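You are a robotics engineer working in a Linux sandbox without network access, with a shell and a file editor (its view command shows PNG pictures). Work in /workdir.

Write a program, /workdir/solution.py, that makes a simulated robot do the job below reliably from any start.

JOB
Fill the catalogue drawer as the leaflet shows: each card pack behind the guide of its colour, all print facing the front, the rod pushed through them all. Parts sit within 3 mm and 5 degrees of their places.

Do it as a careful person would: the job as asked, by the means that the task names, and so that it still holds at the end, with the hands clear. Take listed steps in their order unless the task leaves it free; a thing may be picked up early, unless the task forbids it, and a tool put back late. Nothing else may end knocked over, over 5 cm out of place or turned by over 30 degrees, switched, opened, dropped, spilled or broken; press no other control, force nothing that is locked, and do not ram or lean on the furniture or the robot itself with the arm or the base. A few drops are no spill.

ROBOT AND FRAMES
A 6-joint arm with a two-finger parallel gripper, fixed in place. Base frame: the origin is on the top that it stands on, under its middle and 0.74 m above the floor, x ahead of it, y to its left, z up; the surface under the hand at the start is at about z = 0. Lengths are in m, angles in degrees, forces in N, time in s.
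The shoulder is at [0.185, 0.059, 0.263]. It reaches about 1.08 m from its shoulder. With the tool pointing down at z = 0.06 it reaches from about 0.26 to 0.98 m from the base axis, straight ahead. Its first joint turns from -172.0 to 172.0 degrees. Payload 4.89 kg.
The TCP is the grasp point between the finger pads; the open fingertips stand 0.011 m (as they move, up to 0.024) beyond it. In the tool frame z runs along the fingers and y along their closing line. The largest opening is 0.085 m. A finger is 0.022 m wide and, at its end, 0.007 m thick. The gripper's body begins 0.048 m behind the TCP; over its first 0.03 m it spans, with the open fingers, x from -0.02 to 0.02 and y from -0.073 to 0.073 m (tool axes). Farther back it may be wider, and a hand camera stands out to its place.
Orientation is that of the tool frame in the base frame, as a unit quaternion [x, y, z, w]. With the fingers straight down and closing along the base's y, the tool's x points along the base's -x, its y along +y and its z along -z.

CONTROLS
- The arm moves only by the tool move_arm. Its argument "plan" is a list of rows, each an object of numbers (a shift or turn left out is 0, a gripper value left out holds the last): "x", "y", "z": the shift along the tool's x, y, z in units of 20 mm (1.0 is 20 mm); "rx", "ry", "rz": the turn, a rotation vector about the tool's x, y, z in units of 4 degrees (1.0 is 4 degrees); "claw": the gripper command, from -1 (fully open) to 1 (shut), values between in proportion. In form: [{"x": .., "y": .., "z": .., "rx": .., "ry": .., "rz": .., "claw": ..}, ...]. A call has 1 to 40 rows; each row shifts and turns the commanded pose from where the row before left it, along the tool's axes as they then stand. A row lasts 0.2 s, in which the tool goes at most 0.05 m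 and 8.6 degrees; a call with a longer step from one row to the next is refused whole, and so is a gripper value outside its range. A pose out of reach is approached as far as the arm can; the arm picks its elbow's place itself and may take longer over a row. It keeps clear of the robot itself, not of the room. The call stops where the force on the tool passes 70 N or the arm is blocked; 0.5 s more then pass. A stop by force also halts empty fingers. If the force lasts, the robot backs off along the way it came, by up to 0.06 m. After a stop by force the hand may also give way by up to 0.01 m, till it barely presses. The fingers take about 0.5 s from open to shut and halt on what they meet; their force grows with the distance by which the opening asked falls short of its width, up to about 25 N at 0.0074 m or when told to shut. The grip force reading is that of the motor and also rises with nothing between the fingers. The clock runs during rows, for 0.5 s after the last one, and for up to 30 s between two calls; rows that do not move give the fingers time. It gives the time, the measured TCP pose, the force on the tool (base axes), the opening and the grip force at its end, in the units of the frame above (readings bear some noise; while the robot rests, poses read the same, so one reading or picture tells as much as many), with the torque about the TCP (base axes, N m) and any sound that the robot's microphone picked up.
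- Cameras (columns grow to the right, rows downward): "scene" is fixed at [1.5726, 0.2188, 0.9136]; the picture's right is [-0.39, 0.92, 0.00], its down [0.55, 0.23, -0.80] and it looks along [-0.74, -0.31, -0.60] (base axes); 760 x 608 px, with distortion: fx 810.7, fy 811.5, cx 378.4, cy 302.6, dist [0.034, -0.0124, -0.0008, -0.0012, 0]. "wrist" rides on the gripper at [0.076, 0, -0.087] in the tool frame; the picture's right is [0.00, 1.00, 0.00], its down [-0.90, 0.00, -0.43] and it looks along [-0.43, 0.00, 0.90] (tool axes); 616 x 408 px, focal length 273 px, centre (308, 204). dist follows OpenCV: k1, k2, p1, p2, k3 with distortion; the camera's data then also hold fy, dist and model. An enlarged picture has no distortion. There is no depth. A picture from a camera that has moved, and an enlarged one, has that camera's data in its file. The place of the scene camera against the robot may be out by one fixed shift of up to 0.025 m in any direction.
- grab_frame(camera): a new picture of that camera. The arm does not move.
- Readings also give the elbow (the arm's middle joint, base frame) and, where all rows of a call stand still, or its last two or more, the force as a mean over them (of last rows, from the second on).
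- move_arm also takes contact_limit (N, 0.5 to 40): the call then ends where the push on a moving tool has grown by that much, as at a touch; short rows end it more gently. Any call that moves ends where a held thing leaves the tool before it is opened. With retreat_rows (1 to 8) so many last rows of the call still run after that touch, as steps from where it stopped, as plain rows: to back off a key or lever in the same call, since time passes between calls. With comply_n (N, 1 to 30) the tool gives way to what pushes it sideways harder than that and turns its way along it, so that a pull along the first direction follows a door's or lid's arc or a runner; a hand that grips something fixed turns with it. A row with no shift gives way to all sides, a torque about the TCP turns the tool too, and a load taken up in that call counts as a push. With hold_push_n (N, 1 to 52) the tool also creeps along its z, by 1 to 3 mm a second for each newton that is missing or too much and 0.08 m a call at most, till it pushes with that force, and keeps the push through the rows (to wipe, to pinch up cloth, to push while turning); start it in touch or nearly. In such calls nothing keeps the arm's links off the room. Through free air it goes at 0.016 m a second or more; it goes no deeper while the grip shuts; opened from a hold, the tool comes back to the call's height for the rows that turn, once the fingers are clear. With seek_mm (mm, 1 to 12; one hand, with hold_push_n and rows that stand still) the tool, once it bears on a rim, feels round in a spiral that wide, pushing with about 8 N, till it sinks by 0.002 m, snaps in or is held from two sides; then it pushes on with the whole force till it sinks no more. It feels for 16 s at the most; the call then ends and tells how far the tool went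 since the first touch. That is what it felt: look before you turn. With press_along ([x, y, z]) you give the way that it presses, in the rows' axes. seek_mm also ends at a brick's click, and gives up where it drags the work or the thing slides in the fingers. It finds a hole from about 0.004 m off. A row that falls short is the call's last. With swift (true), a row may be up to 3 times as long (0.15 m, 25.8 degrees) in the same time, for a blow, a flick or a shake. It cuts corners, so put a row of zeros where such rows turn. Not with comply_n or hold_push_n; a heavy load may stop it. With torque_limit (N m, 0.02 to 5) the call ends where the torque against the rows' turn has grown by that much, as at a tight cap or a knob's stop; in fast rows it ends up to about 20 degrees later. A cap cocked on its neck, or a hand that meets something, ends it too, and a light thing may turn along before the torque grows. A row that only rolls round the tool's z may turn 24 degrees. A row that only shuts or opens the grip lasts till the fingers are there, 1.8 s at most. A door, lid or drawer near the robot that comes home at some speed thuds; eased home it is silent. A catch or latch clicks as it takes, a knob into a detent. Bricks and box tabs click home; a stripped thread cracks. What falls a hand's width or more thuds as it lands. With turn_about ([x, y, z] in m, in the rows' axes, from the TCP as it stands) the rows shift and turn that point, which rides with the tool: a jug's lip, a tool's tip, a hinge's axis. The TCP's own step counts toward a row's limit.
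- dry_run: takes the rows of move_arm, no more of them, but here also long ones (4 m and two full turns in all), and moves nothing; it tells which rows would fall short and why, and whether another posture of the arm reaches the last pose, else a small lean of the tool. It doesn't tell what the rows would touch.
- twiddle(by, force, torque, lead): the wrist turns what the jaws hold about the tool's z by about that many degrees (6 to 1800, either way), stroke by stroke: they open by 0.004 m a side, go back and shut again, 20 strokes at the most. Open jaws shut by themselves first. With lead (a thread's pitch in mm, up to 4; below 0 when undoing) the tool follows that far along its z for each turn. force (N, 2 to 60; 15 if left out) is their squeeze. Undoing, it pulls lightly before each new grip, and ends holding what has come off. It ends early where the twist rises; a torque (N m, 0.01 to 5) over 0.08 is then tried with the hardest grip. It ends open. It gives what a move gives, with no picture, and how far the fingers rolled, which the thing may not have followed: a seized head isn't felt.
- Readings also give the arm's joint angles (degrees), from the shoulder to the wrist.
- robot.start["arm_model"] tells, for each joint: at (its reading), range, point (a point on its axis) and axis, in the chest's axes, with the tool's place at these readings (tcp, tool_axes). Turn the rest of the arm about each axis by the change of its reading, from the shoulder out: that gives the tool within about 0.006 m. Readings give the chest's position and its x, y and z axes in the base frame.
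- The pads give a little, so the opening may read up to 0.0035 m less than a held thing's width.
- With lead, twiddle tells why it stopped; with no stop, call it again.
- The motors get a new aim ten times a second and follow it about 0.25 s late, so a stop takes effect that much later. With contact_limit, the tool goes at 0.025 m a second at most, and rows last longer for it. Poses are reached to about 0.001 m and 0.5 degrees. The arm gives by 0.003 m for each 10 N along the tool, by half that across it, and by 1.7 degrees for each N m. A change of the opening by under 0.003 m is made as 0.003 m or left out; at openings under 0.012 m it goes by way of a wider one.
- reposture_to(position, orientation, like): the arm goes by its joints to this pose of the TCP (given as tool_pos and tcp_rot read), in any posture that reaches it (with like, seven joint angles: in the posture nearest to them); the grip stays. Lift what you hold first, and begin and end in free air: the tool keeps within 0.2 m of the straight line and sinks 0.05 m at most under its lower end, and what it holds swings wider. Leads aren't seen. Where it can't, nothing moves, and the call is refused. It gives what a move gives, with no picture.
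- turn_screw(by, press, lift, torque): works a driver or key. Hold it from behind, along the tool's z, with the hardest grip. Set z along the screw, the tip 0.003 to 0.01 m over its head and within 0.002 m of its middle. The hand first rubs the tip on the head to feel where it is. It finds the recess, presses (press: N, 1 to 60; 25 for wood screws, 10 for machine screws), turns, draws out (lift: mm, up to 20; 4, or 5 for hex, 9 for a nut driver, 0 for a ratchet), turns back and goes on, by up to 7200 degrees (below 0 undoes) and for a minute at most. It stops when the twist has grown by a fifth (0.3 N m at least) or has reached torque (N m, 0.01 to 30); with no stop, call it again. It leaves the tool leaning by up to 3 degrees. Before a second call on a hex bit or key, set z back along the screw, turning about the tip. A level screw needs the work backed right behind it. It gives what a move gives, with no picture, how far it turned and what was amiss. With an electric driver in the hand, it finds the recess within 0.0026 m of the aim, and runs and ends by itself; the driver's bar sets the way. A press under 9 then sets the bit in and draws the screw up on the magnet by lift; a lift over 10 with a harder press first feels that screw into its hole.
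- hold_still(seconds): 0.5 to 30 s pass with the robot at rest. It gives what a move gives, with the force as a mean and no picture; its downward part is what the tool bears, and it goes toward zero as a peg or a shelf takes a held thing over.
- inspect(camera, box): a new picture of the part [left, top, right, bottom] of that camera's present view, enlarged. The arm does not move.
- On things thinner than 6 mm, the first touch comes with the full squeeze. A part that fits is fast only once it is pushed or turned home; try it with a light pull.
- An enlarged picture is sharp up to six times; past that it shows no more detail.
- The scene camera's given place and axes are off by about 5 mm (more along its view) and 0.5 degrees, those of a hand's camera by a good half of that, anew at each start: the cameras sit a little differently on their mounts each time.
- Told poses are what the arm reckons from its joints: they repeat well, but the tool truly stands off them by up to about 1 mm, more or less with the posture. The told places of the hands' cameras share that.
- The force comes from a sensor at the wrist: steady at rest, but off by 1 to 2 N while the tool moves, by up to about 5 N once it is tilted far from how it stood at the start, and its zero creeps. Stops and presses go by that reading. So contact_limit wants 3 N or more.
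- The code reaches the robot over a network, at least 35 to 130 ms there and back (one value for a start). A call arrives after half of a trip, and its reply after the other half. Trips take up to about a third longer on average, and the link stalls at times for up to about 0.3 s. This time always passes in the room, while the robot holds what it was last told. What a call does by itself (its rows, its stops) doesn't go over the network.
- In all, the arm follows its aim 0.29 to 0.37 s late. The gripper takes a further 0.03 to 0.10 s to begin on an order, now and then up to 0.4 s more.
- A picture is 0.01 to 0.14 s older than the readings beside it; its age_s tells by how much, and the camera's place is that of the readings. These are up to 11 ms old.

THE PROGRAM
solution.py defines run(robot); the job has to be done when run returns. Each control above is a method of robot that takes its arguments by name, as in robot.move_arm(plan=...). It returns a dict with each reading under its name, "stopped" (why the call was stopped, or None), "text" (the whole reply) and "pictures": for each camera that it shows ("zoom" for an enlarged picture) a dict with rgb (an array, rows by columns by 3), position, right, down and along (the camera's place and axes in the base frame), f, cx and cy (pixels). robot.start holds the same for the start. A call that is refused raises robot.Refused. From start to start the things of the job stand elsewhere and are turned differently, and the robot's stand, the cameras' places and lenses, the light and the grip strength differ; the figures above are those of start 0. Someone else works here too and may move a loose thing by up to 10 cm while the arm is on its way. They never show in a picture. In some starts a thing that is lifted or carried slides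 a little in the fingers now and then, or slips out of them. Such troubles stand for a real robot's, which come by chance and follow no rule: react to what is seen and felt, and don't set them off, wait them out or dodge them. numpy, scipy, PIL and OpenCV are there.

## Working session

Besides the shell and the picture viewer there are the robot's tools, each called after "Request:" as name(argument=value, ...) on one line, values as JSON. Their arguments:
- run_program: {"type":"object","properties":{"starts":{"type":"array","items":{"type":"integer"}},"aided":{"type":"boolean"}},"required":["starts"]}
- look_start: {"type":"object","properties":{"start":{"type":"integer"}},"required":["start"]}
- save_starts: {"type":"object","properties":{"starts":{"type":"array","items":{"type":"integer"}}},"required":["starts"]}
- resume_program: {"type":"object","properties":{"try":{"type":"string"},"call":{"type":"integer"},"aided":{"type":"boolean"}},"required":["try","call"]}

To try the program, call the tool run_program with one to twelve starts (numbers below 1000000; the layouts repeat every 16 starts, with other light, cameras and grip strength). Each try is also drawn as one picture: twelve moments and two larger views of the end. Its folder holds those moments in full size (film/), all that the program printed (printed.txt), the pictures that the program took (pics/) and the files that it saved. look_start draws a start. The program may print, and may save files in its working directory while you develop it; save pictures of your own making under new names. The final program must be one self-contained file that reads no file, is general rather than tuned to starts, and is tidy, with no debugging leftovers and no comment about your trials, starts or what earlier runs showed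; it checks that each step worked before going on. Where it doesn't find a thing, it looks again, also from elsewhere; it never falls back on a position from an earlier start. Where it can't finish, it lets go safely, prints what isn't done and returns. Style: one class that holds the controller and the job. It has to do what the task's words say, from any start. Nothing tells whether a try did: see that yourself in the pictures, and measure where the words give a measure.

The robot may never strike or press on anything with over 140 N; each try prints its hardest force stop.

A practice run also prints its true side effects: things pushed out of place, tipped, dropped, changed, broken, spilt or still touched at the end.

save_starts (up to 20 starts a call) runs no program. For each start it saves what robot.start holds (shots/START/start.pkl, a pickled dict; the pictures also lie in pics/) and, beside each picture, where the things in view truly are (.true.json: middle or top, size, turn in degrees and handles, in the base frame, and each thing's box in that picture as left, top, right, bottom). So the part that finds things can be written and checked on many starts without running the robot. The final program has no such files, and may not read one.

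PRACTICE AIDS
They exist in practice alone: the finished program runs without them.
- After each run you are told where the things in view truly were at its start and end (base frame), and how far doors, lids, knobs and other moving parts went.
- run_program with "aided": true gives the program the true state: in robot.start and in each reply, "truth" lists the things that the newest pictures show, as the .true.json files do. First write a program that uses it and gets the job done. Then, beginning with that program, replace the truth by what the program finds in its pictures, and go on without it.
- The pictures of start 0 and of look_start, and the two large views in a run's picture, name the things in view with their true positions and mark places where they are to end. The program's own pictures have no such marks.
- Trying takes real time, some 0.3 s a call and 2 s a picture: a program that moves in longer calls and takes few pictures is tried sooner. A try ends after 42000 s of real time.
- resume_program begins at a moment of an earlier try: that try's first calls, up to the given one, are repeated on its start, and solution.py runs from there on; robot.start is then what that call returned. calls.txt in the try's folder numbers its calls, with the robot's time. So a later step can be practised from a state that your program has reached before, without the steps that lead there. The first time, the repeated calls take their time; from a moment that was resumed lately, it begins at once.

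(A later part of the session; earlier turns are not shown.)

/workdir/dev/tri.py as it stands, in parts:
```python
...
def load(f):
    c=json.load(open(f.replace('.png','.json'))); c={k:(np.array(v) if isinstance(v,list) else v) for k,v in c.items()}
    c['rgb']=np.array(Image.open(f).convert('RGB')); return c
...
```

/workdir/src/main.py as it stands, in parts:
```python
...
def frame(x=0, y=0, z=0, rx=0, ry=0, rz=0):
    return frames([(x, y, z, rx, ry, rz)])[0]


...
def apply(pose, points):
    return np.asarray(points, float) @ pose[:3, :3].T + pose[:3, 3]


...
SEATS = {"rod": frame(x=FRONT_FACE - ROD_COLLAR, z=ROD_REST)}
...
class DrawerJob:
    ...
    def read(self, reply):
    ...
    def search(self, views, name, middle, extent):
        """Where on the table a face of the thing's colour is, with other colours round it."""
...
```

```bash
cd /workdir; sed -n "/> file_part \['green pack/,/> thread_rod/p" runs/089_start316/log.txt | grep -v 'back ink' | cut -c1-230; grep 'green pack' runs/089_start316/log.txt | tail -6
```

```text
> file_part ['green pack'] (after call 313)
> locate_pack ['green pack'] (after call 313)
  #314 t=557 move 7  p=[ 631.1 -368.1  180.9] w=7.0 F=[-0.3, 0.3, -0.1] M=[-0.04, -0.07, -0.03]   
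  #316 t=562 move 20  p=[ 737.4 -267.5  180.9] w=7.0 F=[-0.9, 0.1, 0.1] M=[0.02, -0.14, 0.0]   
measure0 green pack pics [315, 317] match 0.95 moved [-1.26  0.79  0.17  0.01 -0.04 -0.59] ERR [ 0.3  0.5 -0.3] yaw -179.6 tilt 0 cpu 0.0
measure green pack pics [315, 317] match 0.95 moved [-1.28  0.79  0.17  0.01 -0.04 -0.59] ERR [ 0.2  0.5 -0.3] yaw -179.6 tilt 0 cpu 0.1
ink green pack [[0.02, nan], [nan, 0.49]]
facing green pack ERR [ 0.3  0.5 -0.3] yaw 0.4 tilt 0
> take_part ['green pack'] (after call 317)
GRASP green pack [-35.   0.  63.] tilt 0.0 dir 1.0
> pick ['green pack'] (after call 317)
  #318 t=564 move 1  p=[ 737.3 -267.7  180.9] w=33.3 F=[-0.8, 0.0, 0.2] M=[0.04, -0.14, -0.01]   
  #319 t=566 move 5  p=[ 703.3 -331.6  126.9] w=33.3 F=[-0.1, 0.5, -0.5] M=[-0.04, -0.01, -0.02]   
measure0 green pack pics [320] match 0.96 moved [ 0.26  0.15  0.03  0.   -0.    0.03] ERR [-0.   0.3 -0.3] yaw 0.4 tilt 0 cpu 0.0
measure green pack pics [320] match 0.96 moved [ 0.26  0.15  0.03  0.   -0.    0.03] ERR [-0.   0.3 -0.3] yaw 0.4 tilt 0 cpu 0.0
CLOSE green pack [-35.   0.  63.] along [ 0. -0. -1.] dir 1.0
  #321 t=568 move 7 {'contact_limit': 4} p=[ 703.3 -331.3   87.2] w=33.3 F=[-0.4, 0.4, 0.3] M=[-0.03, -0.06, 0.0]   
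  #322 t=569 move 1  p=[ 703.3 -331.2   87.4] w=24.1 F=[-0.1, 0.2, 0.9] M=[-0.03, 0.17, 0.0]   
  #323 t=571 move 5  p=[ 703.5 -331.3  111.7] w=24.1 F=[0.0, 0.2, -2.2] M=[0.01, -0.07, -0.02]   
  #324 t=573 move 7  p=[ 703.8 -331.3  212.8] w=24.1 F=[-0.3, 0.4, -2.1] M=[-0.04, -0.13, -0.02]   
  #325 t=577 move 15  p=[ 381.8 -386.7  213.3] w=24.1 F=[0.4, 0.2, -1.8] M=[0.05, 0.06, -0.01]   
measure0 drawer pics [326, 328] match 0.89 moved [ 0.24  0.12 -0.24  0.01 -0.03 -0.01] ERR [ 0.6 -0.6 -0.2] yaw 0.5 tilt 0 cpu 0.0
measure drawer pics [326, 328] match 0.89 moved [ 0.24  0.12 -0.24  0.01 -0.03 -0.02] ERR [ 0.6 -0.6 -0.2] yaw 0.5 tilt 0 cpu 0.2
measure0 green pack pics [326, 327] match 0.78 moved [-0.95  0.23 -0.08  0.37  0.15 -0.02] ERR [ 0.   0.2 -0.1] yaw 0.2 tilt 0 cpu 0.0
measure green pack pics [326, 327] match 0.78 moved [-0.98  0.27 -0.05  0.4   0.18 -0.02] ERR [ 0.   0.3 -0.1] yaw 0.2 tilt 0 cpu 0.1
measure green pack pics [326, 327] match 0.59 moved [ 0.87  0.86 -1.45  0.79 -1.22 -0.12] ERR [-1.2 -1.  -1.5] yaw 0.2 tilt 0 cpu 0.1
measure green pack pics [326, 327] match 0.62 moved [-2.18 -0.93  1.12 -0.61  1.11  0.02] ERR [1.1 1.1 1.1] yaw 0.3 tilt 0 cpu 0.1
HOLD green pack tool in part [-34.22  -0.35 -86.81  -0.39   0.16  -0.  ] vs seat [ -1.09  -0.53 120.08   0.27   0.19  -0.24]
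> lower_pack [] (after call 328)
  #329 t=584 move 27 {'contact_limit': 4} p=[ 382.1 -387.3  108.9] w=24.1 F=[-0.3, 0.3, -1.1] M=[0.05, -0.03, 0.03]   
    feel True vs seat [-0.13 -0.74 15.8  -0.   -0.02 -0.23]
  #330 t=585 move 2 {'contact_limit': 4} p=[ 382.1 -387.2  108.9] w=24.1 F=[-0.3, 0.4, -1.3] M=[0.03, -0.03, 0.03]   
    feel True vs seat [-0.23 -0.72 15.8  -0.   -0.02 -0.23]
> release [] (after call 330)
  #331 t=586 move 1  p=[ 383.  -388.1  109. ] w=28.5 F=[-0.5, 0.5, -0.3] M=[-0.07, -0.06, 0.02]   
  #332 t=588 move 5  p=[ 382.7 -387.9  132.9] w=28.5 F=[-0.1, 0.5, -0.4] M=[-0.08, -0.01, -0.03]   
  #333 t=590 move 5  p=[ 382.4 -387.5  199.1] w=28.5 F=[-0.2, 0.4, -0.4] M=[-0.06, -0.03, -0.05]   
measure0 green pack pics [334, 335] match 0.56 moved [-0.4  -0.4   1.56 -0.59  0.17 -0.2 ] ERR [ 1.8 -0.3  1.4] yaw 0.3 tilt 0 cpu 0.0
measure green pack pics [334, 335] match 0.94 moved [-1.15 -1.97  0.03 -0.63 -0.04 -0.02] ERR [ 0.1  0.2 -0.2] yaw 0.4 tilt 0 cpu 0.1
SITS green pack True [-1.17 -1.56  0.03 -0.63 -0.04 -0.02]
> file_part ['green guide'] (after call 335)
> locate_guide ['green guide'] (after call 335)
> take_part ['green guide'] (after call 335)
GRASP green guide [-42.5   0.   83. ] tilt 0.0 dir -1.0
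> pick ['green guide'] (after call 335)
  #336 t=591 move 1  p=[ 382.6 -387.5  199.6] w=11.5 F=[-0.5, 0.3, -0.4] M=[-0.03, -0.07, -0.02]   
  #337 t=599 move 36  p=[  94.6 -405.6  152.4] w=11.5 F=[0.1, 0.5, -0.4] M=[-0.05, -0.02, -0.02]   
measure0 green guide pics [338] match 0.92 moved [-0.05  0.04 -0.06 -0.18  0.02 -0.14] ERR [-0.2 -0.4  0.5] yaw -0.4 tilt 0 cpu 0.0
measure green guide pics [338] match 0.92 moved [-0.07  0.01 -0.06 -0.2   0.02 -0.13] ERR [-0.1 -0.4  0.5] yaw -0.4 tilt 0 cpu 0.0
CLOSE green guide [-42.5   0.   83. ] along [ 0.  0. -1.] dir -1.0
  #339 t=602 move 9 {'contact_limit': 4} p=[  95.2 -406.5  111.8] w=11.5 F=[-0.1, 0.6, 0.3] M=[-0.07, -0.02, -0.03]   
  #340 t=603 move 1  p=[  95.2 -406.5  111.8] w=3.0 F=[-0.1, 0.6, 0.6] M=[-0.05, 0.01, -0.04]   
  #341 t=605 move 5  p=[  95.3 -406.1  136.8] w=3.0 F=[-0.4, 0.3, -0.8] M=[-0.04, -0.1, -0.02]   
  #342 t=607 move 7  p=[  95.5 -406.1  238.5] w=3.0 F=[-0.4, 0.4, -0.7] M=[-0.03, -0.08, -0.02]   
  #343 t=610 move 13  p=[ 364.8 -383.7  232.3] w=3.0 F=[-0.5, 0.4, -0.6] M=[-0.04, -0.08, 0.01]   
measure0 drawer pics [344, 346] match 0.91 moved [-0.33 -0.13 -0.05  0.02 -0.01  0.02] ERR [ 0.9 -0.4 -0. ] yaw 0.5 tilt 0 cpu 0.0
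measure drawer pics [344, 346] match 0.91 moved [-0.33 -0.14 -0.05  0.02 -0.01  0.02] ERR [ 0.9 -0.4 -0. ] yaw 0.5 tilt 0 cpu 0.2
measure0 green guide pics [344, 345] match 0.89 moved [-0.08  0.12  0.44  0.05 -0.1  -0.22] ERR [0.2 0.4 0.9] yaw 0.1 tilt 0 cpu 0.0
measure green guide pics [344, 345] match 0.91 moved [-0.05 -0.1   0.36 -0.16 -0.11 -0.29] ERR [0.2 0.3 0.9] yaw 0.1 tilt 0 cpu 0.1
measure green guide pics [344, 345] match 0.76 moved [-1.03 -3.2   1.31 -2.19  0.5  -0.17] ERR [0.9 1.  1.8] yaw 0.2 tilt 0 cpu 0.1
measure green guide pics [344, 345] match 0.79 moved [ 3.07  0.07 -4.1   2.83 -0.5   0.11] ERR [-3.8 -3.6 -3.5] yaw 0.5 tilt 0 cpu 0.1
HOLD green guide tool in part [  42.2    -0.14 -106.38    0.05    0.13   -0.24] vs seat [  0.21  -0.02 119.47  -0.01  -0.02  -0.33]
> lower_guide [] (after call 346)
  #347 t=614 move 13 {'contact_limit': 4} p=[ 364.4 -383.8  163.8] w=3.0 F=[-0.5, 0.4, 0.0] M=[-0.01, -0.08, 0.0]   
    feel True vs seat [ 0.18 -0.49 50.97 -0.01 -0.02 -0.42]
measure0 drawer pics [348, 350] match 0.89 moved [ 0.08  0.2  -0.12  0.01 -0.02 -0.02] ERR [ 0.9 -0.6 -0.1] yaw 0.4 tilt 0 cpu 0.0
measure drawer pics [348, 350] match 0.89 moved [ 0.08  0.18 -0.12  0.01 -0.02 -0.03] ERR [ 0.8 -0.6 -0.1] yaw 0.4 tilt 0 cpu 0.2
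measure0 green guide pics [348, 349] match 0.87 moved [-0.01  0.    0.09  0.07 -0.05  0.19] ERR [0.7 0.3 0.5] yaw 0.2 tilt 0 cpu 0.0
measure green guide pics [348, 349] match 0.89 moved [-0.03 -0.12  0.14 -0.07 -0.02  0.13] ERR [0.7 0.3 0.6] yaw 0.2 tilt 0 cpu 0.1
measure green guide pics [348, 349] match 0.75 moved [-0.42 -0.94 -0.12  0.14  0.14 -0.27] ERR [1.9 0.9 0.3] yaw -0.2 tilt 0 cpu 0.1
measure green guide pics [348, 349] match 0.87 moved [ 2.56 -0.47 -2.5   0.85 -0.69  0.52] ERR [-2.2 -2.6 -1.9] yaw 0.6 tilt 0 cpu 0.1
HOLD green guide tool in part [  42.1     0.13 -106.33    0.12    0.18   -0.05] vs seat [ 0.01 -0.41 51.12  0.07 -0.07 -0.21]
> enter_grooves [np.float64(-0.00050641171528801)] (after call 350)
  #351 t=616 move 3 {'contact_limit': 4} p=[ 364.3 -384.   161. ] w=3.0 F=[-0.4, 0.6, 0.1] M=[-0.05, -0.08, 0.02]   
    feel True vs seat [ 0.17 -0.56 48.32  0.07 -0.07 -0.21]
  #352 t=623 move 40 {'contact_limit': 9} p=[ 365.1 -383.5  158.9] w=3.3 F=[-1.9, 4.5, 3.8] M=[-0.04, 0.05, -0.08] stopped in row 31: the force on the tool changed by as much as was asked; the commanded pose now lies on the row's 
measure0 green guide pics [353, 354] match 0.83 moved [-0.96 -0.24  0.15 -0.31  0.24 -0.2 ] ERR [1.  0.5 0.6] yaw 0.4 tilt 1 cpu 0.0
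measure green guide pics [353, 354] match 0.86 moved [-0.87 -0.71  0.07 -0.65  0.25 -0.31] ERR [0.9 0.4 0.5] yaw 0.3 tilt 1 cpu 0.1
measure green guide pics [353, 354] match 0.72 moved [-3.52 -0.27  1.79 -0.4   1.77 -0.67] ERR [2.8 2.3 2.3] yaw 0.0 tilt 1 cpu 0.1
measure green guide pics [353, 354] match 0.89 moved [-0.24  2.05 -0.02  0.74 -0.06 -0.42] ERR [ 0.3 -0.2  0.4] yaw 0.2 tilt 1 cpu 0.1
HOLD green guide tool in part [  41.73   -1.65 -106.4    -2.14    0.25   -0.47] vs seat [-0.75 -2.93 46.08 -2.66  0.07 -0.2 ]
< enter_grooves False
  #355 t=624 move 3  p=[ 365.6 -385.3  162.3] w=3.0 F=[-0.1, 0.3, -0.7] M=[-0.02, -0.01, -0.02]   
measure0 drawer pics [356, 358] match 0.90 moved [-0.07 -0.18 -0.07  0.02 -0.01  0.01] ERR [ 0.9 -0.4 -0.1] yaw 0.5 tilt 0 cpu 0.0
measure drawer pics [356, 358] match 0.90 moved [-0.09 -0.19 -0.06  0.02 -0.01  0.02] ERR [ 0.9 -0.4 -0.1] yaw 0.5 tilt 0 cpu 0.2
measure0 green guide pics [356, 357] match 0.84 moved [ 0.62 -0.01 -0.23  0.07 -0.3   0.04] ERR [ 0.  -0.5 -0.2] yaw -0.7 tilt 1 cpu 0.0
measure green guide pics [356, 357] match 0.85 moved [ 0.66  0.27  0.04  0.15 -0.4   0.25] ERR [ 0.2 -0.4  0. ] yaw -0.5 tilt 1 cpu 0.1
measure green guide pics [356, 357] match 0.80 moved [-0.92 -0.74  0.48  0.11  0.57  0.14] ERR [1.3 0.7 0.4] yaw -0.6 tilt 1 cpu 0.1
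measure green guide pics [356, 357] match 0.88 moved [ 3.22  0.6  -3.07  1.89 -0.92  0.65] ERR [-2.8 -3.4 -2.9] yaw -0.0 tilt 1 cpu 0.1
HOLD green guide tool in part [  43.19    1.08 -110.16   -3.26    1.16    0.24] vs seat [ 4.88 -7.17 46.77 -3.64 -1.02  0.49]
> enter_grooves [np.float64(-0.00050641171528801)] (after call 358)
  #359 t=627 move 6 {'contact_limit': 4} p=[ 366.2 -383.7  164. ] w=3.0 F=[-1.2, 0.0, -0.4] M=[-0.11, 0.09, 0.0]   
    feel True vs seat [ 1.87 -0.41 47.57 -0.36 -0.2  -0.16]
  #360 t=636 move 40 {'contact_limit': 9} p=[ 365.6 -383.2  158.6] w=3.0 F=[-0.9, 0.0, 5.3] M=[0.09, -0.04, -0.03]   
measure0 green guide pics [361, 362] match 0.85 moved [-0.55  0.47 -0.27  0.53  0.4   0.11] ERR [-2.7 -2.9 -2.9] yaw 0.7 tilt 3 cpu 0.0
measure green guide pics [361, 362] match 0.84 moved [-0.71  0.88 -0.22  0.82  0.49  0.06] ERR [-2.5 -2.8 -2.9] yaw 0.7 tilt 3 cpu 0.1
measure green guide pics [361, 362] match 0.88 moved [-3.34  1.03  2.54 -0.59  1.09 -0.35] ERR [ 0.4  0.2 -0.1] yaw 0.3 tilt 3 cpu 0.1
measure green guide pics [361, 362] match 0.77 moved [ 1.9   0.39 -1.41  0.3  -0.71  0.75] ERR [-4.6 -5.  -3.9] yaw 1.5 tilt 3 cpu 0.1
HOLD green guide tool in part [  41.87   -0.51 -106.88   -0.85    0.08   -0.15] vs seat [-2.79  5.78 44.51  2.35  1.25 -0.22]
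< enter_grooves False
  #363 t=637 move 3  p=[ 365.9 -383.5  165.5] w=3.0 F=[-0.8, 0.7, -0.5] M=[-0.07, -0.04, -0.06]   
measure0 drawer pics [364, 366] match 0.91 moved [ 0.05  0.11 -0.13  0.02 -0.01  0.01] ERR [ 0.8 -0.5 -0.1] yaw 0.5 tilt 0 cpu 0.0
measure drawer pics [364, 366] match 0.91 moved [ 0.05  0.11 -0.13  0.02 -0.01  0.  ] ERR [ 0.8 -0.5 -0.1] yaw 0.5 tilt 0 cpu 0.2
measure0 green guide pics [364, 365] match 0.90 moved [-0.04  0.09  0.13  0.02  0.07  0.15] ERR [-0.3 -0.3  0. ] yaw 0.2 tilt 3 cpu 0.0
measure green guide pics [364, 365] match 0.90 moved [-0.04  0.1   0.13  0.03  0.08  0.15] ERR [-0.3 -0.3  0. ] yaw 0.2 tilt 3 cpu 0.1
measure green guide pics [364, 365] match 0.80 moved [-0.63 -0.74  0.06  0.09  0.26 -0.31] ERR [1.  0.4 0.1] yaw -0.2 tilt 3 cpu 0.1
measure green guide pics [364, 365] match 0.83 moved [ 1.04  2.18 -0.14  0.89 -0.63  0.06] ERR [-1.1 -1.  -0.3] yaw 0.2 tilt 3 cpu 0.1
HOLD green guide tool in part [  41.96   -0.45 -106.7    -0.83    0.01   -0.  ] vs seat [-2.27  5.97 51.71  2.35  1.16 -0.24]
> enter_grooves [np.float64(-0.00050641171528801)] (after call 366)
  #367 t=640 move 5 {'contact_limit': 4} p=[ 365.2 -384.7  161. ] w=3.0 F=[0.2, 0.8, 0.0] M=[-0.1, 0.0, -0.02]   
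    feel True vs seat [ 1.25  1.11 48.08  0.22 -0.2  -0.09]
  #368 t=646 move 40 {'contact_limit': 9} p=[ 364.  -383.6  158.8] w=3.0 F=[-0.1, 0.4, 0.2] M=[-0.04, -0.05, -0.04] stopped in row 29: the force on the tool changed by as much as was asked; the commanded pose now lies on the row's
measure0 green guide pics [369, 370] match 0.89 moved [-0.08  0.53 -0.08  0.39  0.09 -0.19] ERR [ 0.1  0.2 -0.1] yaw 0.4 tilt 1 cpu 0.0
measure green guide pics [369, 370] match 0.89 moved [-0.06  0.51 -0.01  0.3   0.04 -0.17] ERR [ 0.2  0.2 -0.1] yaw 0.4 tilt 1 cpu 0.1
measure green guide pics [369, 370] match 0.77 moved [-0.37 -0.96 -0.53  0.42  0.99 -1.2 ] ERR [ 1.  -0.1 -0.6] yaw -0.6 tilt 1 cpu 0.1
measure green guide pics [369, 370] match 0.87 moved [ 3.06 -0.95 -3.07  0.73 -0.74  0.46] ERR [-3.3 -3.3 -3. ] yaw 1.0 tilt 1 cpu 0.1
HOLD green guide tool in part [  42.04   -0.4  -106.72   -0.44   -0.08   -0.19] vs seat [-1.    0.52 45.48  0.42  0.32 -0.11]
< enter_grooves False
  #371 t=648 move 3  p=[ 364.  -383.3  165.3] w=3.0 F=[-0.1, 0.2, -0.6] M=[0.0, 0.0, -0.04]   
measure0 drawer pics [372, 374] match 0.91 moved [ 0.08  0.14 -0.19  0.01 -0.02 -0.03] ERR [ 0.8 -0.7 -0.2] yaw 0.4 tilt 0 cpu 0.0
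measure drawer pics [372, 374] match 0.91 moved [ 0.08  0.14 -0.19  0.01 -0.02 -0.03] ERR [ 0.8 -0.7 -0.2] yaw 0.4 tilt 0 cpu 0.2
measure0 green guide pics [372, 373] match 0.87 moved [ 0.15 -0.13  0.15  0.09 -0.01  0.02] ERR [-0.   0.3  0.5] yaw 0.4 tilt 1 cpu 0.0
measure green guide pics [372, 373] match 0.87 moved [ 0.08  0.04  0.15  0.22  0.03 -0.01] ERR [0.  0.3 0.5] yaw 0.3 tilt 1 cpu 0.1
measure green guide pics [372, 373] match 0.74 moved [-0.35 -0.17  0.22  0.5   0.05 -0.49] ERR [1.7 1.2 0.6] yaw -0.1 tilt 1 cpu 0.1
measure green guide pics [372, 373] match 0.80 moved [ 1.77  1.03 -0.4   0.34 -1.04  0.  ] ERR [-1.2 -0.8 -0. ] yaw 0.4 tilt 1 cpu 0.1
HOLD green guide tool in part [  42.18   -0.1  -106.57   -0.35   -0.07   -0.17] vs seat [-1.25  0.53 52.17  0.51  0.3  -0.07]
> enter_grooves [np.float64(-0.00050641171528801)] (after call 374)
  #375 t=650 move 3 {'contact_limit': 4} p=[ 364.1 -383.3  161.9] w=3.0 F=[-0.4, 0.4, -0.1] M=[-0.04, -0.08, -0.02]   
    feel True vs seat [-0.88 -0.17 48.91  0.08  0.11 -0.07]
  #376 t=658 move 40 {'contact_limit': 9} p=[ 363.5 -383.   154.6] w=3.0 F=[0.2, 0.3, -0.2] M=[-0.09, -0.07, 0.03]   
measure0 green guide pics [377, 378] match 0.88 moved [-0.43  0.93  0.36  0.41  0.18  0.02] ERR [ 0.4 -0.2  0.2] yaw 0.4 tilt 0 cpu 0.0
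measure green guide pics [377, 378] match 0.89 moved [-0.33  0.51  0.43  0.01  0.12  0.01] ERR [ 0.3 -0.2  0.3] yaw 0.4 tilt 0 cpu 0.1
measure green guide pics [377, 378] match 0.78 moved [-1.03 -0.8   0.69 -0.64  0.18 -0.15] ERR [1.6 0.8 0.6] yaw 0.2 tilt 0 cpu 0.1
measure green guide pics [377, 378] match 0.82 moved [ 2.33  0.11 -1.8   0.39 -0.91  0.44] ERR [-2.2 -2.7 -1.9] yaw 0.9 tilt 0 cpu 0.1
HOLD green guide tool in part [  42.07   -0.25 -106.08    0.06   -0.25   -0.15] vs seat [-2.08 -0.   41.84  0.36  0.47 -0.04]
< enter_grooves True
  #379 t=663 move 18 {'contact_limit': 7} p=[ 364.1 -383.9  113.6] w=3.0 F=[0.0, 0.4, -0.2] M=[-0.05, -0.01, 0.0]   
    feel True vs seat [-0.55 -0.3   1.04 -0.01  0.19 -0.04]
> release [] (after call 379)
  #380 t=664 move 1  p=[ 364.1 -383.9  113.6] w=5.9 F=[-0.2, 0.4, 0.2] M=[-0.07, -0.03, -0.02]   
  #381 t=666 move 5  p=[ 364.  -383.6  137.6] w=5.9 F=[-0.5, 0.6, -0.4] M=[-0.06, -0.08, -0.01]   
  #382 t=668 move 5  p=[ 364.2 -383.6  200. ] w=5.9 F=[-0.2, 0.7, -0.7] M=[-0.1, -0.05, -0.02]   
measure0 green guide pics [383, 384] match 0.87 moved [-0.52 -0.18  0.5  -0.06 -0.04 -0.05] ERR [ 0.8 -0.2  0.8] yaw 0.4 tilt 0 cpu 0.0
measure green guide pics [383, 384] match 0.89 moved [-0.11 -0.2  -0.05  0.33 -0.21  0.07] ERR [ 0.6 -0.6  0.3] yaw 0.5 tilt 0 cpu 0.1
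SITS green guide True [-0.55 -0.13  0.5  -0.06 -0.04 -0.05]
> thread_rod [] (after call 384)
SITS green pack True [-1.17 -1.56  0.03 -0.63 -0.04 -0.02]
measure0 green pack pics [445, 447, 448] match 0.33 moved [-0.04  0.37  1.85 -0.57 -0.3  -0.22] ERR [-2.  -2.1  2.2] yaw 0.3 tilt 0 cpu 0.0
measure green pack pics [445, 447, 448] match 0.93 moved [-1.2   2.33 -0.8  -0.14 -0.11 -0.3 ] ERR [-0.7 -0.7 -0.4] yaw 0.2 tilt 0 cpu 0.1
SITS green pack True [-1.27  2.42 -0.8  -0.14 -0.11 -0.3 ]
TRUE green pack [-1.08  4.1   0.   -0.54]
WORST green pack [-1.08  4.1   0.   -0.54] yaw 0.54
```

```bash
cd /workdir/dev; cat > t17.py <<'E'
from off import *
S=pickle.load(open(glob.glob('/workdir/runs/'+sys.argv[1])[0]+'/states.pkl','rb')); p=sys.argv[2]
for s in S:
    T=s['T']
    if p in T and 'drawer' in T:
        D=frame(*T['drawer']['centre'][:2],rz=T['drawer']['yaw']); o=(apply(inv(D),T[p]['centre'])-SEATS[p][:3,3])*1e3
        if norm(o[:2])<20: print(s['n'],s['camera'],o.round(1),T[p]['centre'],T[p].get('tilt'),T['drawer']['centre'],s['held'])
E
python3 t17.py 089_start316 'green pack'
```

```text
326 scene [  0.3   0.5 157.5] [0.39, -0.42, 0.164] 0 [0.46, -0.402, 0.044] green pack
327 wrist [  0.3   0.5 157.5] [0.39, -0.42, 0.164] 0 [0.46, -0.402, 0.044] green pack
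328 wrist [  0.3   0.5 157.5] [0.39, -0.42, 0.164] 0 [0.46, -0.402, 0.044] green pack
334 wrist [ 1.2  0.3 37.5] [0.389, -0.42, 0.044] 0 [0.46, -0.402, 0.044] None
335 scene [ 1.2  0.3 37.5] [0.389, -0.42, 0.044] 0 [0.46, -0.402, 0.044] None
338 wrist [ 1.2  0.3 37.5] [0.389, -0.42, 0.044] 0 [0.46, -0.402, 0.044] None
344 scene [ 1.2  0.3 37.5] [0.389, -0.42, 0.044] 0 [0.46, -0.402, 0.044] green guide
345 wrist [ 1.2  0.3 37.5] [0.389, -0.42, 0.044] 0 [0.46, -0.402, 0.044] green guide
346 wrist [ 1.2  0.3 37.5] [0.389, -0.42, 0.044] 0 [0.46, -0.402, 0.044] green guide
348 scene [ 1.2  0.3 37.5] [0.389, -0.42, 0.044] 0 [0.46, -0.402, 0.044] green guide
349 wrist [ 1.2  0.3 37.5] [0.389, -0.42, 0.044] 0 [0.46, -0.402, 0.044] green guide
350 wrist [ 1.2  0.3 37.5] [0.389, -0.42, 0.044] 0 [0.46, -0.402, 0.044] green guide
353 scene [ 1.2  0.3 37.5] [0.389, -0.42, 0.044] 0 [0.46, -0.402, 0.044] green guide
354 wrist [ 1.2  0.3 37.5] [0.389, -0.42, 0.044] 0 [0.46, -0.402, 0.044] green guide
356 scene [ 1.2  0.3 37.5] [0.389, -0.42, 0.044] 0 [0.46, -0.402, 0.044] green guide
357 wrist [ 1.2  0.3 37.5] [0.389, -0.42, 0.044] 0 [0.46, -0.402, 0.044] green guide
358 wrist [ 1.2  0.3 37.5] [0.389, -0.42, 0.044] 0 [0.46, -0.402, 0.044] green guide
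361 scene [-4.1 -0.4 37.5] [0.394, -0.418, 0.044] 1 [0.46, -0.402, 0.044] green guide
362 wrist [-4.1 -0.4 37.5] [0.394, -0.418, 0.044] 1 [0.46, -0.402, 0.044] green guide
364 scene [-4.1 -0.4 37.5] [0.394, -0.418, 0.044] 0 [0.46, -0.402, 0.044] green guide
365 wrist [-4.1 -0.4 37.5] [0.394, -0.418, 0.044] 0 [0.46, -0.402, 0.044] green guide
366 wrist [-4.1 -0.4 37.5] [0.394, -0.418, 0.044] 0 [0.46, -0.402, 0.044] green guide
369 scene [-3.1 -0.7 37.5] [0.393, -0.418, 0.044] 0 [0.46, -0.402, 0.044] green guide
370 wrist [-3.1 -0.7 37.5] [0.393, -0.418, 0.044] 0 [0.46, -0.402, 0.044] green guide
372 scene [-3.1 -0.7 37.5] [0.393, -0.418, 0.044] 0 [0.46, -0.402, 0.044] green guide
373 wrist [-3.1 -0.7 37.5] [0.393, -0.418, 0.044] 0 [0.46, -0.402, 0.044] green guide
374 wrist [-3.1 -0.7 37.5] [0.393, -0.418, 0.044] 0 [0.46, -0.402, 0.044] green guide
377 scene [-3.1 -0.7 37.5] [0.393, -0.418, 0.044] 0 [0.46, -0.402, 0.044] green guide
378 wrist [-3.1 -0.7 37.5] [0.393, -0.418, 0.044] 0 [0.46, -0.402, 0.044] green guide
383 wrist [-3.1 -0.7 37.5] [0.393, -0.418, 0.044] 0 [0.46, -0.402, 0.044] None
384 scene [-3.1 -0.7 37.5] [0.393, -0.418, 0.044] 0 [0.46, -0.402, 0.044] None
386 wrist [-3.1 -0.7 37.5] [0.393, -0.418, 0.044] 0 [0.46, -0.402, 0.044] None
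388 wrist [-3.1 -0.7 37.5] [0.393, -0.418, 0.044] 0 [0.46, -0.402, 0.044] None
390 wrist [-3.1 -0.7 37.5] [0.393, -0.418, 0.044] 0 [0.46, -0.402, 0.044] None
392 wrist [-3.1 -0.7 37.5] [0.393, -0.418, 0.044] 0 [0.46, -0.402, 0.044] None
395 wrist [-3.1 -0.7 37.5] [0.393, -0.418, 0.044] 0 [0.46, -0.402, 0.044] None
401 scene [-3.1 -0.7 37.5] [0.393, -0.418, 0.044] 0 [0.46, -0.402, 0.044] rod
402 wrist [-3.1 -0.7 37.5] [0.393, -0.418, 0.044] 0 [0.46, -0.402, 0.044] rod
403 wrist [-3.1 -0.7 37.5] [0.393, -0.418, 0.044] 0 [0.46, -0.402, 0.044] rod
406 scene [-3.1 -0.7 37.5] [0.393, -0.418, 0.044] 0 [0.46, -0.402, 0.044] rod
413 wrist [-3.1 -0.7 37.5] [0.393, -0.418, 0.044] 0 [0.46, -0.402, 0.044] None
415 wrist [-3.1 -0.7 37.5] [0.393, -0.418, 0.044] 0 [0.46, -0.402, 0.044] None
416 scene [-3.1 -0.7 37.5] [0.393, -0.418, 0.044] 0 [0.46, -0.402, 0.044] None
427 wrist [-4.1 -0.4 37.5] [0.394, -0.418, 0.044] 0 [0.46, -0.402, 0.044] None
429 wrist [-4.1 -0.4 37.5] [0.394, -0.418, 0.044] 0 [0.46, -0.402, 0.044] None
430 scene [-4.1 -0.4 37.5] [0.394, -0.418, 0.044] 0 [0.46, -0.402, 0.044] None
440 wrist [-4.1 -0.4 37.5] [0.394, -0.418, 0.044] 0 [0.46, -0.402, 0.044] None
442 wrist [-4.1 -0.4 37.5] [0.394, -0.418, 0.044] 0 [0.46, -0.402, 0.044] None
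443 scene [-4.1 -0.4 37.5] [0.394, -0.418, 0.044] 0 [0.46, -0.402, 0.044] None
445 wrist [-4.1 -0.4 37.5] [0.394, -0.418, 0.044] 0 [0.46, -0.402, 0.044] None
447 wrist [-4.1 -0.4 37.5] [0.394, -0.418, 0.044] 0 [0.46, -0.402, 0.044] None
448 scene [-4.1 -0.4 37.5] [0.394, -0.418, 0.044] 0 [0.46, -0.402, 0.044] None
```

```bash
cd /workdir/dev; cat > t18.py <<'E'
import re,glob,numpy as np,sys
np.set_printoptions(suppress=True,linewidth=220,precision=2)
rows=[]
for f in sorted(glob.glob('/workdir/runs/*/log.txt')):
    if int(f.split('/')[-2][:3])<int(sys.argv[1]): continue
    L=open(f).read().splitlines()
    for i,l in enumerate(L):
        if not l.startswith('HOLD') or 'HOLD rod' in l: continue
        name=' '.join(l.split()[1:3]); k=i-1; fits=[]
        while L[k].startswith('measure') and name in L[k]:
            m=re.search(r'match (\S+) moved \[(.*?)\] ERR \[(.*?)\] yaw \S+ tilt (\S+)',L[k])
            if m: fits.append((float(m.group(1)),np.linalg.norm(np.array(m.group(3).split(),float)),np.array(m.group(2).split(),float),m.group(4)))
            k-=1
        if len(fits)<4: continue
        contact='drawer' not in L[k] and 'enter_grooves' in L[i+1] and L[i+1][0]=='<'
        rows.append((f.split('/')[-2],i,name,contact,fits[::-1]))
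print(len(rows))
def pick(fits,t0,t1):
    w=np.array([t0,t1,1,1,t1,1,1])[:len(fits)]
    return int(np.argmax(w*np.array([x[0] for x in fits])))
for kind in('pack','guide'):
  for c in (False,True):
    R=[r for r in rows if kind in r[2] and r[3]==c]
    if not R: continue
    for t0,t1 in((1.04,1),(1.08,1.04),(1.12,1.08),(1.16,1.12),(1.25,1.2),(10.4,10)):
        e=np.array([r[4][pick(r[4],t0,t1)][1] for r in R])
        print(kind,'contact' if c else 'free',len(R),t0,t1,'mean %.2f'%e.mean(),[(e>x).sum() for x in(1.5,2,3,4)])
for r in rows:
    b=pick(r[4],1.04,1)
    if r[4][b][1]>2.5 or (b>1 and min(r[4][0][1],r[4][1][1])>2): print(*r[:4],b,[(x[0],round(x[1],1)) for x in r[4]],r[4][0][3])
E
python3 t18.py 60 | sed 's/np.float64//g; s/np.int64//g' | cut -c1-220
```

```text
1599
pack free 362 1.04 1 mean 0.99 [(35), (6), (3), (2)]
pack free 362 1.08 1.04 mean 0.97 [(34), (5), (2), (1)]
pack free 362 1.12 1.08 mean 0.97 [(34), (5), (2), (1)]
pack free 362 1.16 1.12 mean 0.97 [(34), (5), (2), (1)]
pack free 362 1.25 1.2 mean 0.97 [(34), (5), (2), (1)]
pack free 362 10.4 10 mean 0.97 [(34), (5), (2), (1)]
guide free 792 1.04 1 mean 1.46 [(203), (85), (42), (38)]
guide free 792 1.08 1.04 mean 1.43 [(198), (79), (37), (34)]
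guide free 792 1.12 1.08 mean 1.44 [(198), (79), (37), (34)]
guide free 792 1.16 1.12 mean 1.46 [(200), (82), (41), (37)]
guide free 792 1.25 1.2 mean 1.45 [(200), (82), (40), (35)]
guide free 792 10.4 10 mean 1.46 [(200), (82), (40), (35)]
guide contact 445 1.04 1 mean 1.87 [(154), (82), (47), (41)]
guide contact 445 1.08 1.04 mean 1.86 [(151), (79), (44), (37)]
guide contact 445 1.12 1.08 mean 1.88 [(152), (79), (44), (37)]
guide contact 445 1.16 1.12 mean 1.85 [(152), (79), (44), (37)]
guide contact 445 1.25 1.2 mean 1.86 [(152), (79), (44), (37)]
guide contact 445 10.4 10 mean 1.87 [(152), (79), (44), (37)]
064_start163 671 green guide False 3 [(0.85, (2.0)), (0.85, (1.8)), (0.81, (0.7)), (0.89, (6.2))] 0
064_start163 680 green guide True 2 [(0.78, (5.3)), (0.78, (5.3)), (0.85, (1.3)), (0.78, (8.7))] 2
064_start165 204 orange guide False 0 [(0.92, (2.5)), (0.92, (2.5)), (0.77, (7.1)), (0.77, (12.3))] 3
064_start165 214 orange guide False 0 [(0.93, (2.5)), (0.93, (2.7)), (0.81, (3.0)), (0.85, (6.1))] 0
073_start215 509 yellow guide True 0 [(0.96, (2.6)), (0.95, (2.6)), (0.86, (1.8)), (0.9, (4.7))] 0
075_start229 556 pink pack False 5 [(0.7, (1.1)), (0.72, (5.8)), (0.56, (3.9)), (0.6, (5.0)), (0.73, (1.1)), (0.74, (6.1)), (0.66, (4.5))] 0
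075_start229 571 pink pack False 0 [(0.73, (6.2)), (0.73, (6.2)), (0.56, (5.8)), (0.64, (4.3))] 0
075_start230 148 orange guide False 0 [(0.92, (2.5)), (0.92, (2.7)), (0.69, (9.7)), (0.71, (4.5))] 0
075_start230 157 orange guide True 0 [(0.97, (3.2)), (0.97, (3.3)), (0.71, (9.5)), (0.77, (6.7))] 0
075_start230 236 white guide False 0 [(0.84, (2.6)), (0.86, (2.7)), (0.82, (7.6)), (0.87, (2.8))] 0
075_start230 246 white guide False 2 [(0.76, (3.6)), (0.76, (3.5)), (0.91, (6.1)), (0.74, (1.7))] 1
075_start230 255 white guide True 0 [(0.92, (5.6)), (0.95, (4.2)), (0.77, (8.2)), (0.82, (3.4))] 4
075_start230 264 white guide False 0 [(0.9, (6.1)), (0.84, (3.8)), (0.8, (8.5)), (0.84, (5.1))] 4
075_start230 273 white guide True 0 [(0.96, (4.4)), (0.97, (3.8)), (0.79, (11.5)), (0.83, (3.9))] 3
075_start230 288 white guide False 0 [(0.93, (4.7)), (0.95, (4.8)), (0.81, (8.9)), (0.89, (0.8))] 2
075_start230 297 white guide True 0 [(0.97, (4.2)), (0.97, (4.3)), (0.78, (8.5)), (0.83, (3.8))] 2
075_start230 312 white guide False 0 [(0.94, (4.5)), (0.97, (3.9)), (0.8, (9.3)), (0.79, (3.8))] 1
075_start230 321 white guide True 0 [(0.96, (4.2)), (0.95, (3.6)), (0.79, (9.6)), (0.9, (1.3))] 4
075_start230 330 white guide False 3 [(0.8, (3.0)), (0.8, (2.9)), (0.64, (5.2)), (0.92, (1.1))] 3
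075_start230 339 white guide True 1 [(0.82, (4.4)), (0.96, (3.4)), (0.94, (5.0)), (0.8, (2.5))] 1
075_start230 421 blue guide False 1 [(0.89, (2.0)), (0.95, (4.5)), (0.81, (4.3)), (0.89, (4.9))] 0
075_start230 430 blue guide True 0 [(0.97, (6.3)), (0.97, (3.5)), (0.95, (6.2)), (0.78, (8.8))] 0
075_start230 445 blue guide False 0 [(0.95, (5.6)), (0.95, (5.5)), (0.76, (3.3)), (0.88, (4.8))] 0
075_start230 454 blue guide True 0 [(0.95, (8.5)), (0.96, (4.0)), (0.96, (7.1)), (0.81, (7.6))] 0
075_start230 469 blue guide False 1 [(0.86, (8.0)), (0.94, (5.0)), (0.89, (7.3)), (0.88, (6.4))] 0
075_start230 478 blue guide True 0 [(0.96, (7.6)), (0.97, (6.2)), (0.8, (6.7)), (0.83, (7.7))] 0
075_start230 487 blue guide False 1 [(0.87, (9.0)), (0.95, (2.7)), (0.76, (9.5)), (0.88, (7.2))] 0
075_start230 496 blue guide True 0 [(0.97, (3.0)), (0.96, (3.4)), (0.94, (1.4)), (0.89, (8.4))] 0
075_start230 578 yellow guide False 0 [(0.93, (2.5)), (0.93, (2.5)), (0.9, (3.4)), (0.84, (5.7))] 0
075_start230 587 yellow guide True 0 [(0.95, (2.9)), (0.95, (2.8)), (0.89, (3.3)), (0.87, (6.0))] 0
075_start230 686 pink guide True 0 [(0.95, (2.6)), (0.94, (2.8)), (0.93, (4.0)), (0.82, (4.6))] 1
075_start230 797 green guide True 0 [(0.93, (2.6)), (0.93, (2.5)), (0.85, (2.7)), (0.75, (4.8))] 0
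075_start233 464 blue guide False 0 [(0.86, (2.5)), (0.88, (2.4)), (0.71, (0.7)), (0.75, (3.9))] 0
075_start233 618 yellow guide True 0 [(0.94, (2.6)), (0.94, (2.4)), (0.74, (1.5)), (0.74, (5.2))] 0
075_start233 849 green pack False 4 [(0.27, (14.1)), (0.6, (14.2)), (0.58, (1.4)), (0.47, (12.2)), (0.88, (1.3)), (0.85, (0.7)), (0.87, (1.5))] 14
075_start234 257 white guide True 3 [(0.81, (1.4)), (0.85, (1.6)), (0.79, (0.6)), (0.89, (6.5))] 1
075_start234 272 white guide False 2 [(0.5, (6.0)), (0.79, (7.2)), (0.86, (1.2)), (0.79, (14.0))] 2
083_start444 554 pink guide True 3 [(0.84, (0.6)), (0.86, (2.8)), (0.76, (3.3)), (0.88, (4.3))] 0
083_start444 647 green guide True 2 [(0.88, (0.8)), (0.86, (7.0)), (0.95, (4.8)), (0.78, (3.0))] 1
083_start444 656 green guide False 0 [(0.92, (4.5)), (0.91, (4.2)), (0.9, (7.2)), (0.92, (2.2))] 1
083_start444 665 green guide True 0 [(0.88, (4.7)), (0.79, (6.7)), (0.87, (6.3)), (0.89, (5.1))] 4
083_start444 680 green guide False 1 [(0.69, (3.4)), (0.88, (4.5)), (0.77, (6.6)), (0.86, (3.3))] 5
083_start444 689 green guide True 0 [(0.88, (3.7)), (0.87, (3.8)), (0.73, (8.9)), (0.84, (2.5))] 4
083_start444 698 green guide False 0 [(0.87, (3.5)), (0.87, (3.5)), (0.81, (5.8)), (0.78, (6.1))] 4
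083_start444 707 green guide True 0 [(0.9, (3.7)), (0.9, (3.7)), (0.84, (7.0)), (0.85, (4.0))] 3
083_start444 716 green guide False 0 [(0.9, (3.7)), (0.86, (3.9)), (0.85, (6.6)), (0.85, (2.7))] 3
083_start444 725 green guide True 0 [(0.88, (3.3)), (0.86, (6.6)), (0.82, (7.2)), (0.84, (2.7))] 3
083_start444 739 green guide False 3 [(0.72, (4.7)), (0.81, (4.7)), (0.66, (8.8)), (0.89, (1.8))] 3
083_start444 749 green guide False 1 [(0.84, (1.9)), (0.96, (6.6)), (0.85, (7.3)), (0.75, (1.4))] 0
083_start444 758 green guide True 0 [(0.96, (6.7)), (0.96, (6.6)), (0.88, (5.5)), (0.83, (5.4))] 1
083_start444 773 green guide False 0 [(0.91, (7.2)), (0.93, (7.2)), (0.81, (11.0)), (0.6, (5.5))] 2
083_start444 782 green guide True 0 [(0.96, (9.4)), (0.95, (8.7)), (0.92, (8.2)), (0.88, (7.3))] 1
083_start444 797 green guide False 0 [(0.92, (7.9)), (0.92, (7.8)), (0.89, (12.5)), (0.6, (9.2))] 2
083_start444 806 green guide True 0 [(0.96, (7.1)), (0.97, (7.5)), (0.91, (6.9)), (0.88, (8.3))] 1
083_start444 821 green guide False 0 [(0.94, (6.3)), (0.94, (6.5)), (0.72, (14.7)), (0.92, (4.9))] 1
083_start444 830 green guide True 0 [(0.98, (7.0)), (0.96, (6.6)), (0.87, (4.8)), (0.82, (5.0))] 1
083_start444 845 green guide False 0 [(0.96, (6.1)), (0.97, (5.9)), (0.91, (8.4)), (0.83, (5.5))] 1
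083_start444 854 green guide True 0 [(0.96, (8.5)), (0.94, (8.1)), (0.9, (9.4)), (0.85, (7.1))] 1
083_start444 949 green guide True 2 [(0.87, (1.1)), (0.85, (2.3)), (0.92, (4.2)), (0.85, (3.1))] 1
083_start458 733 green guide True 2 [(0.89, (6.8)), (0.88, (7.9)), (0.93, (1.4)), (0.88, (5.7))] 0
083_start458 760 green guide False 2 [(0.9, (1.0)), (0.88, (0.9)), (0.94, (8.1)), (0.93, (4.0))] 2
083_start458 769 green guide True 3 [(0.44, (5.9)), (0.66, (7.0)), (0.53, (6.7)), (0.88, (4.2))] 6
083_start458 778 green guide False 0 [(0.89, (3.2)), (0.89, (4.0)), (0.74, (6.1)), (0.9, (3.7))] 5
083_start458 796 green guide False 2 [(0.93, (1.1)), (0.94, (1.1)), (0.97, (2.5)), (0.86, (4.5))] 5
084_start127 156 orange guide False 0 [(0.94, (2.6)), (0.93, (2.3)), (0.92, (3.1)), (0.91, (11.8))] 0
084_start127 433 yellow pack False 1 [(0.7, (1.3)), (0.91, (3.2)), (0.91, (3.0)), (0.83, (4.2))] 1
084_start127 519 yellow guide True 0 [(0.98, (4.2)), (0.96, (2.8)), (0.59, (13.6)), (0.93, (3.3))] 2
084_start127 528 yellow guide False 1 [(0.89, (4.3)), (0.98, (4.5)), (0.97, (2.7)), (0.81, (7.0))] 1
084_start127 627 yellow guide False 0 [(0.9, (2.9)), (0.9, (2.6)), (0.74, (9.9)), (0.7, (4.6))] 1
084_start127 636 yellow guide True 0 [(0.96, (2.8)), (0.96, (2.1)), (0.68, (6.5)), (0.55, (2.9))] 2
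084_start127 651 yellow guide False 3 [(0.78, (7.8)), (0.78, (12.5)), (0.17, (7.6)), (0.94, (9.0))] 9
084_start127 660 yellow guide True 3 [(0.25, (9.9)), (0.86, (4.2)), (0.73, (9.9)), (0.94, (9.5))] 8
084_start127 669 yellow guide False 0 [(0.91, (10.3)), (0.92, (10.3)), (0.92, (1.6)), (0.92, (15.3))] 8
084_start127 678 yellow guide True 3 [(0.69, (10.7)), (0.82, (9.9)), (0.88, (3.8)), (0.89, (16.3))] 6
084_start127 693 yellow guide False 1 [(0.37, (20.8)), (0.89, (16.2)), (0.89, (8.9)), (0.85, (19.8))] 10
084_start127 705 yellow guide True 0 [(0.72, (17.2)), (0.71, (17.1)), (0.74, (11.6)), (0.62, (22.9)), (0.73, (18.0)), (0.72, (12.4)), (0.63, (22.4))] 9
084_start127 935 pink guide False 0 [(0.96, (6.3)), (0.92, (8.1)), (0.93, (2.1)), (0.94, (3.4))] 1
084_start127 944 pink guide True 1 [(0.93, (11.7)), (0.98, (7.1)), (0.96, (6.4)), (0.95, (7.6))] 3
084_start127 959 pink guide False 0 [(0.97, (7.2)), (0.98, (7.6)), (0.91, (9.1)), (0.8, (7.6))] 2
084_start127 968 pink guide True 0 [(0.98, (7.0)), (0.97, (6.6)), (0.97, (7.4)), (0.98, (7.4))] 2
084_start127 983 pink guide False 0 [(0.96, (6.7)), (0.96, (7.3)), (0.92, (8.8)), (0.96, (7.1))] 2
084_start127 992 pink guide True 0 [(0.97, (7.2)), (0.96, (7.6)), (0.94, (6.6)), (0.83, (7.5))] 3
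084_start127 1007 pink guide False 0 [(0.97, (6.7)), (0.97, (6.7)), (0.59, (7.2)), (0.94, (7.1))] 3
084_start127 1016 pink guide True 0 [(0.92, (7.3)), (0.83, (8.7)), (0.93, (8.7)), (0.95, (7.9))] 3
084_start127 1031 pink guide False 3 [(0.65, (6.0)), (0.94, (0.9)), (0.9, (5.3)), (0.97, (10.3))] 1
084_start127 1040 pink guide True 2 [(0.35, (11.3)), (0.76, (14.6)), (0.78, (12.5)), (0.78, (20.7))] 5
084_start127 1060 pink guide False 2 [(0.54, (13.6)), (0.72, (14.2)), (0.97, (8.6)), (0.8, (13.4))] 6
084_start127 1070 pink guide False 0 [(0.93, (9.4)), (0.88, (12.1)), (0.92, (7.1)), (0.94, (5.4))] 8
084_start127 1079 pink guide True 0 [(0.93, (9.7)), (0.91, (9.1)), (0.84, (7.5)), (0.94, (10.8))] 7
084_start127 1094 pink guide False 2 [(0.72, (11.0)), (0.87, (13.5)), (0.93, (11.1)), (0.65, (10.4))] 9
084_start127 1103 pink guide True 3 [(0.91, (11.5)), (0.9, (11.8)), (0.47, (7.5)), (0.96, (8.9))] 8
084_start127 1118 pink guide False 3 [(0.85, (10.7)), (0.84, (10.7)), (0.89, (9.5)), (0.96, (6.1))] 10
084_start127 1127 pink guide True 2 [(0.38, (6.4)), (0.88, (13.7)), (0.95, (6.5)), (0.93, (17.5))] 12
084_start127 1142 pink guide False 0 [(0.93, (10.4)), (0.91, (10.5)), (0.92, (8.3)), (0.95, (6.7))] 14
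084_start127 1151 pink guide True 0 [(0.91, (10.6)), (0.87, (10.3)), (0.69, (5.4)), (0.9, (5.2))] 10
084_start127 1166 pink guide False 3 [(0.72, (12.6)), (0.87, (14.8)), (0.87, (15.3)), (0.93, (9.2))] 12
084_start127 1175 pink guide True 2 [(0.42, (9.5)), (0.82, (13.4)), (0.94, (9.3)), (0.92, (20.3))] 14
084_start127 1263 pink guide False 0 [(0.99, (5.4)), (0.98, (5.2)), (0.74, (4.5)), (0.95, (2.6))] 2
084_start127 1272 pink guide True 0 [(0.98, (7.1)), (0.94, (9.4)), (0.95, (4.2)), (0.98, (5.8))] 1
084_start127 1281 pink guide False 0 [(0.97, (9.2)), (0.95, (11.0)), (0.96, (6.1)), (0.8, (7.7))] 1
084_start127 1290 pink guide True 0 [(0.96, (10.8)), (0.97, (10.6)), (0.95, (10.2)), (0.99, (8.8))] 2
084_start127 1299 pink guide False 0 [(0.95, (11.2)), (0.96, (10.6)), (0.92, (11.1)), (0.97, (10.2))] 2
084_start127 1308 pink guide True 0 [(0.96, (11.2)), (0.97, (10.4)), (0.92, (10.6)), (0.89, (10.5))] 4
084_start127 1323 pink guide False 0 [(0.96, (12.6)), (0.96, (10.9)), (0.94, (11.1)), (0.98, (10.9))] 2
084_start127 1332 pink guide True 0 [(0.95, (12.5)), (0.92, (14.3)), (0.96, (13.2)), (0.98, (12.1))] 3
084_start127 1347 pink guide False 0 [(0.96, (11.6)), (0.97, (12.3)), (0.96, (14.6)), (0.96, (11.0))] 3
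084_start127 1356 pink guide True 0 [(0.97, (11.3)), (0.97, (11.8)), (0.94, (11.9)), (0.99, (12.2))] 4
084_start127 1570 green guide False 0 [(0.97, (2.8)), (0.95, (3.0)), (0.88, (5.2)), (0.57, (3.2))] 0
084_start127 1580 green guide False 0 [(0.97, (4.5)), (0.97, (4.5)), (0.93, (5.6)), (0.96, (2.0))] 1
084_start127 1589 green guide True 3 [(0.89, (4.5)), (0.96, (3.8)), (0.89, (7.5)), (0.97, (4.3))] 2
084_start401 731 pink guide True 1 [(0.69, (6.1)), (0.95, (2.5)), (0.85, (3.8)), (0.92, (2.2))] 3
084_start408 271 white guide True 3 [(0.5, (5.0)), (0.91, (0.9)), (0.91, (1.1)), (0.93, (5.0))] 0
087_start300 262 white guide False 0 [(0.84, (2.7)), (0.85, (2.6)), (0.73, (4.4)), (0.8, (9.4))] 1
087_start300 271 white guide True 0 [(0.86, (2.5)), (0.86, (2.4)), (0.89, (2.2)), (0.86, (9.7))] 1
087_start300 310 white guide False 2 [(0.81, (2.1)), (0.84, (4.1)), (0.85, (2.6)), (0.84, (9.4))] 2
087_start300 711 green guide True 1 [(0.85, (1.2)), (0.9, (6.2)), (0.83, (3.8)), (0.72, (5.5))] 0
089_start313 448 yellow guide False 0 [(0.94, (2.5)), (0.94, (2.5)), (0.85, (1.4)), (0.9, (4.6))] 0
089_start314 335 blue guide False 2 [(0.89, (1.9)), (0.89, (2.0)), (0.93, (3.8)), (0.82, (7.5))] 0
089_start314 344 blue guide True 1 [(0.92, (2.7)), (0.96, (3.2)), (0.74, (5.8)), (0.8, (5.6))] 3
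089_start316 732 green guide False 3 [(0.84, (0.5)), (0.85, (0.4)), (0.8, (1.5)), (0.88, (5.3))] 1
089_start316 741 green guide True 0 [(0.85, (4.9)), (0.84, (4.7)), (0.88, (0.5)), (0.77, (7.8))] 3
```

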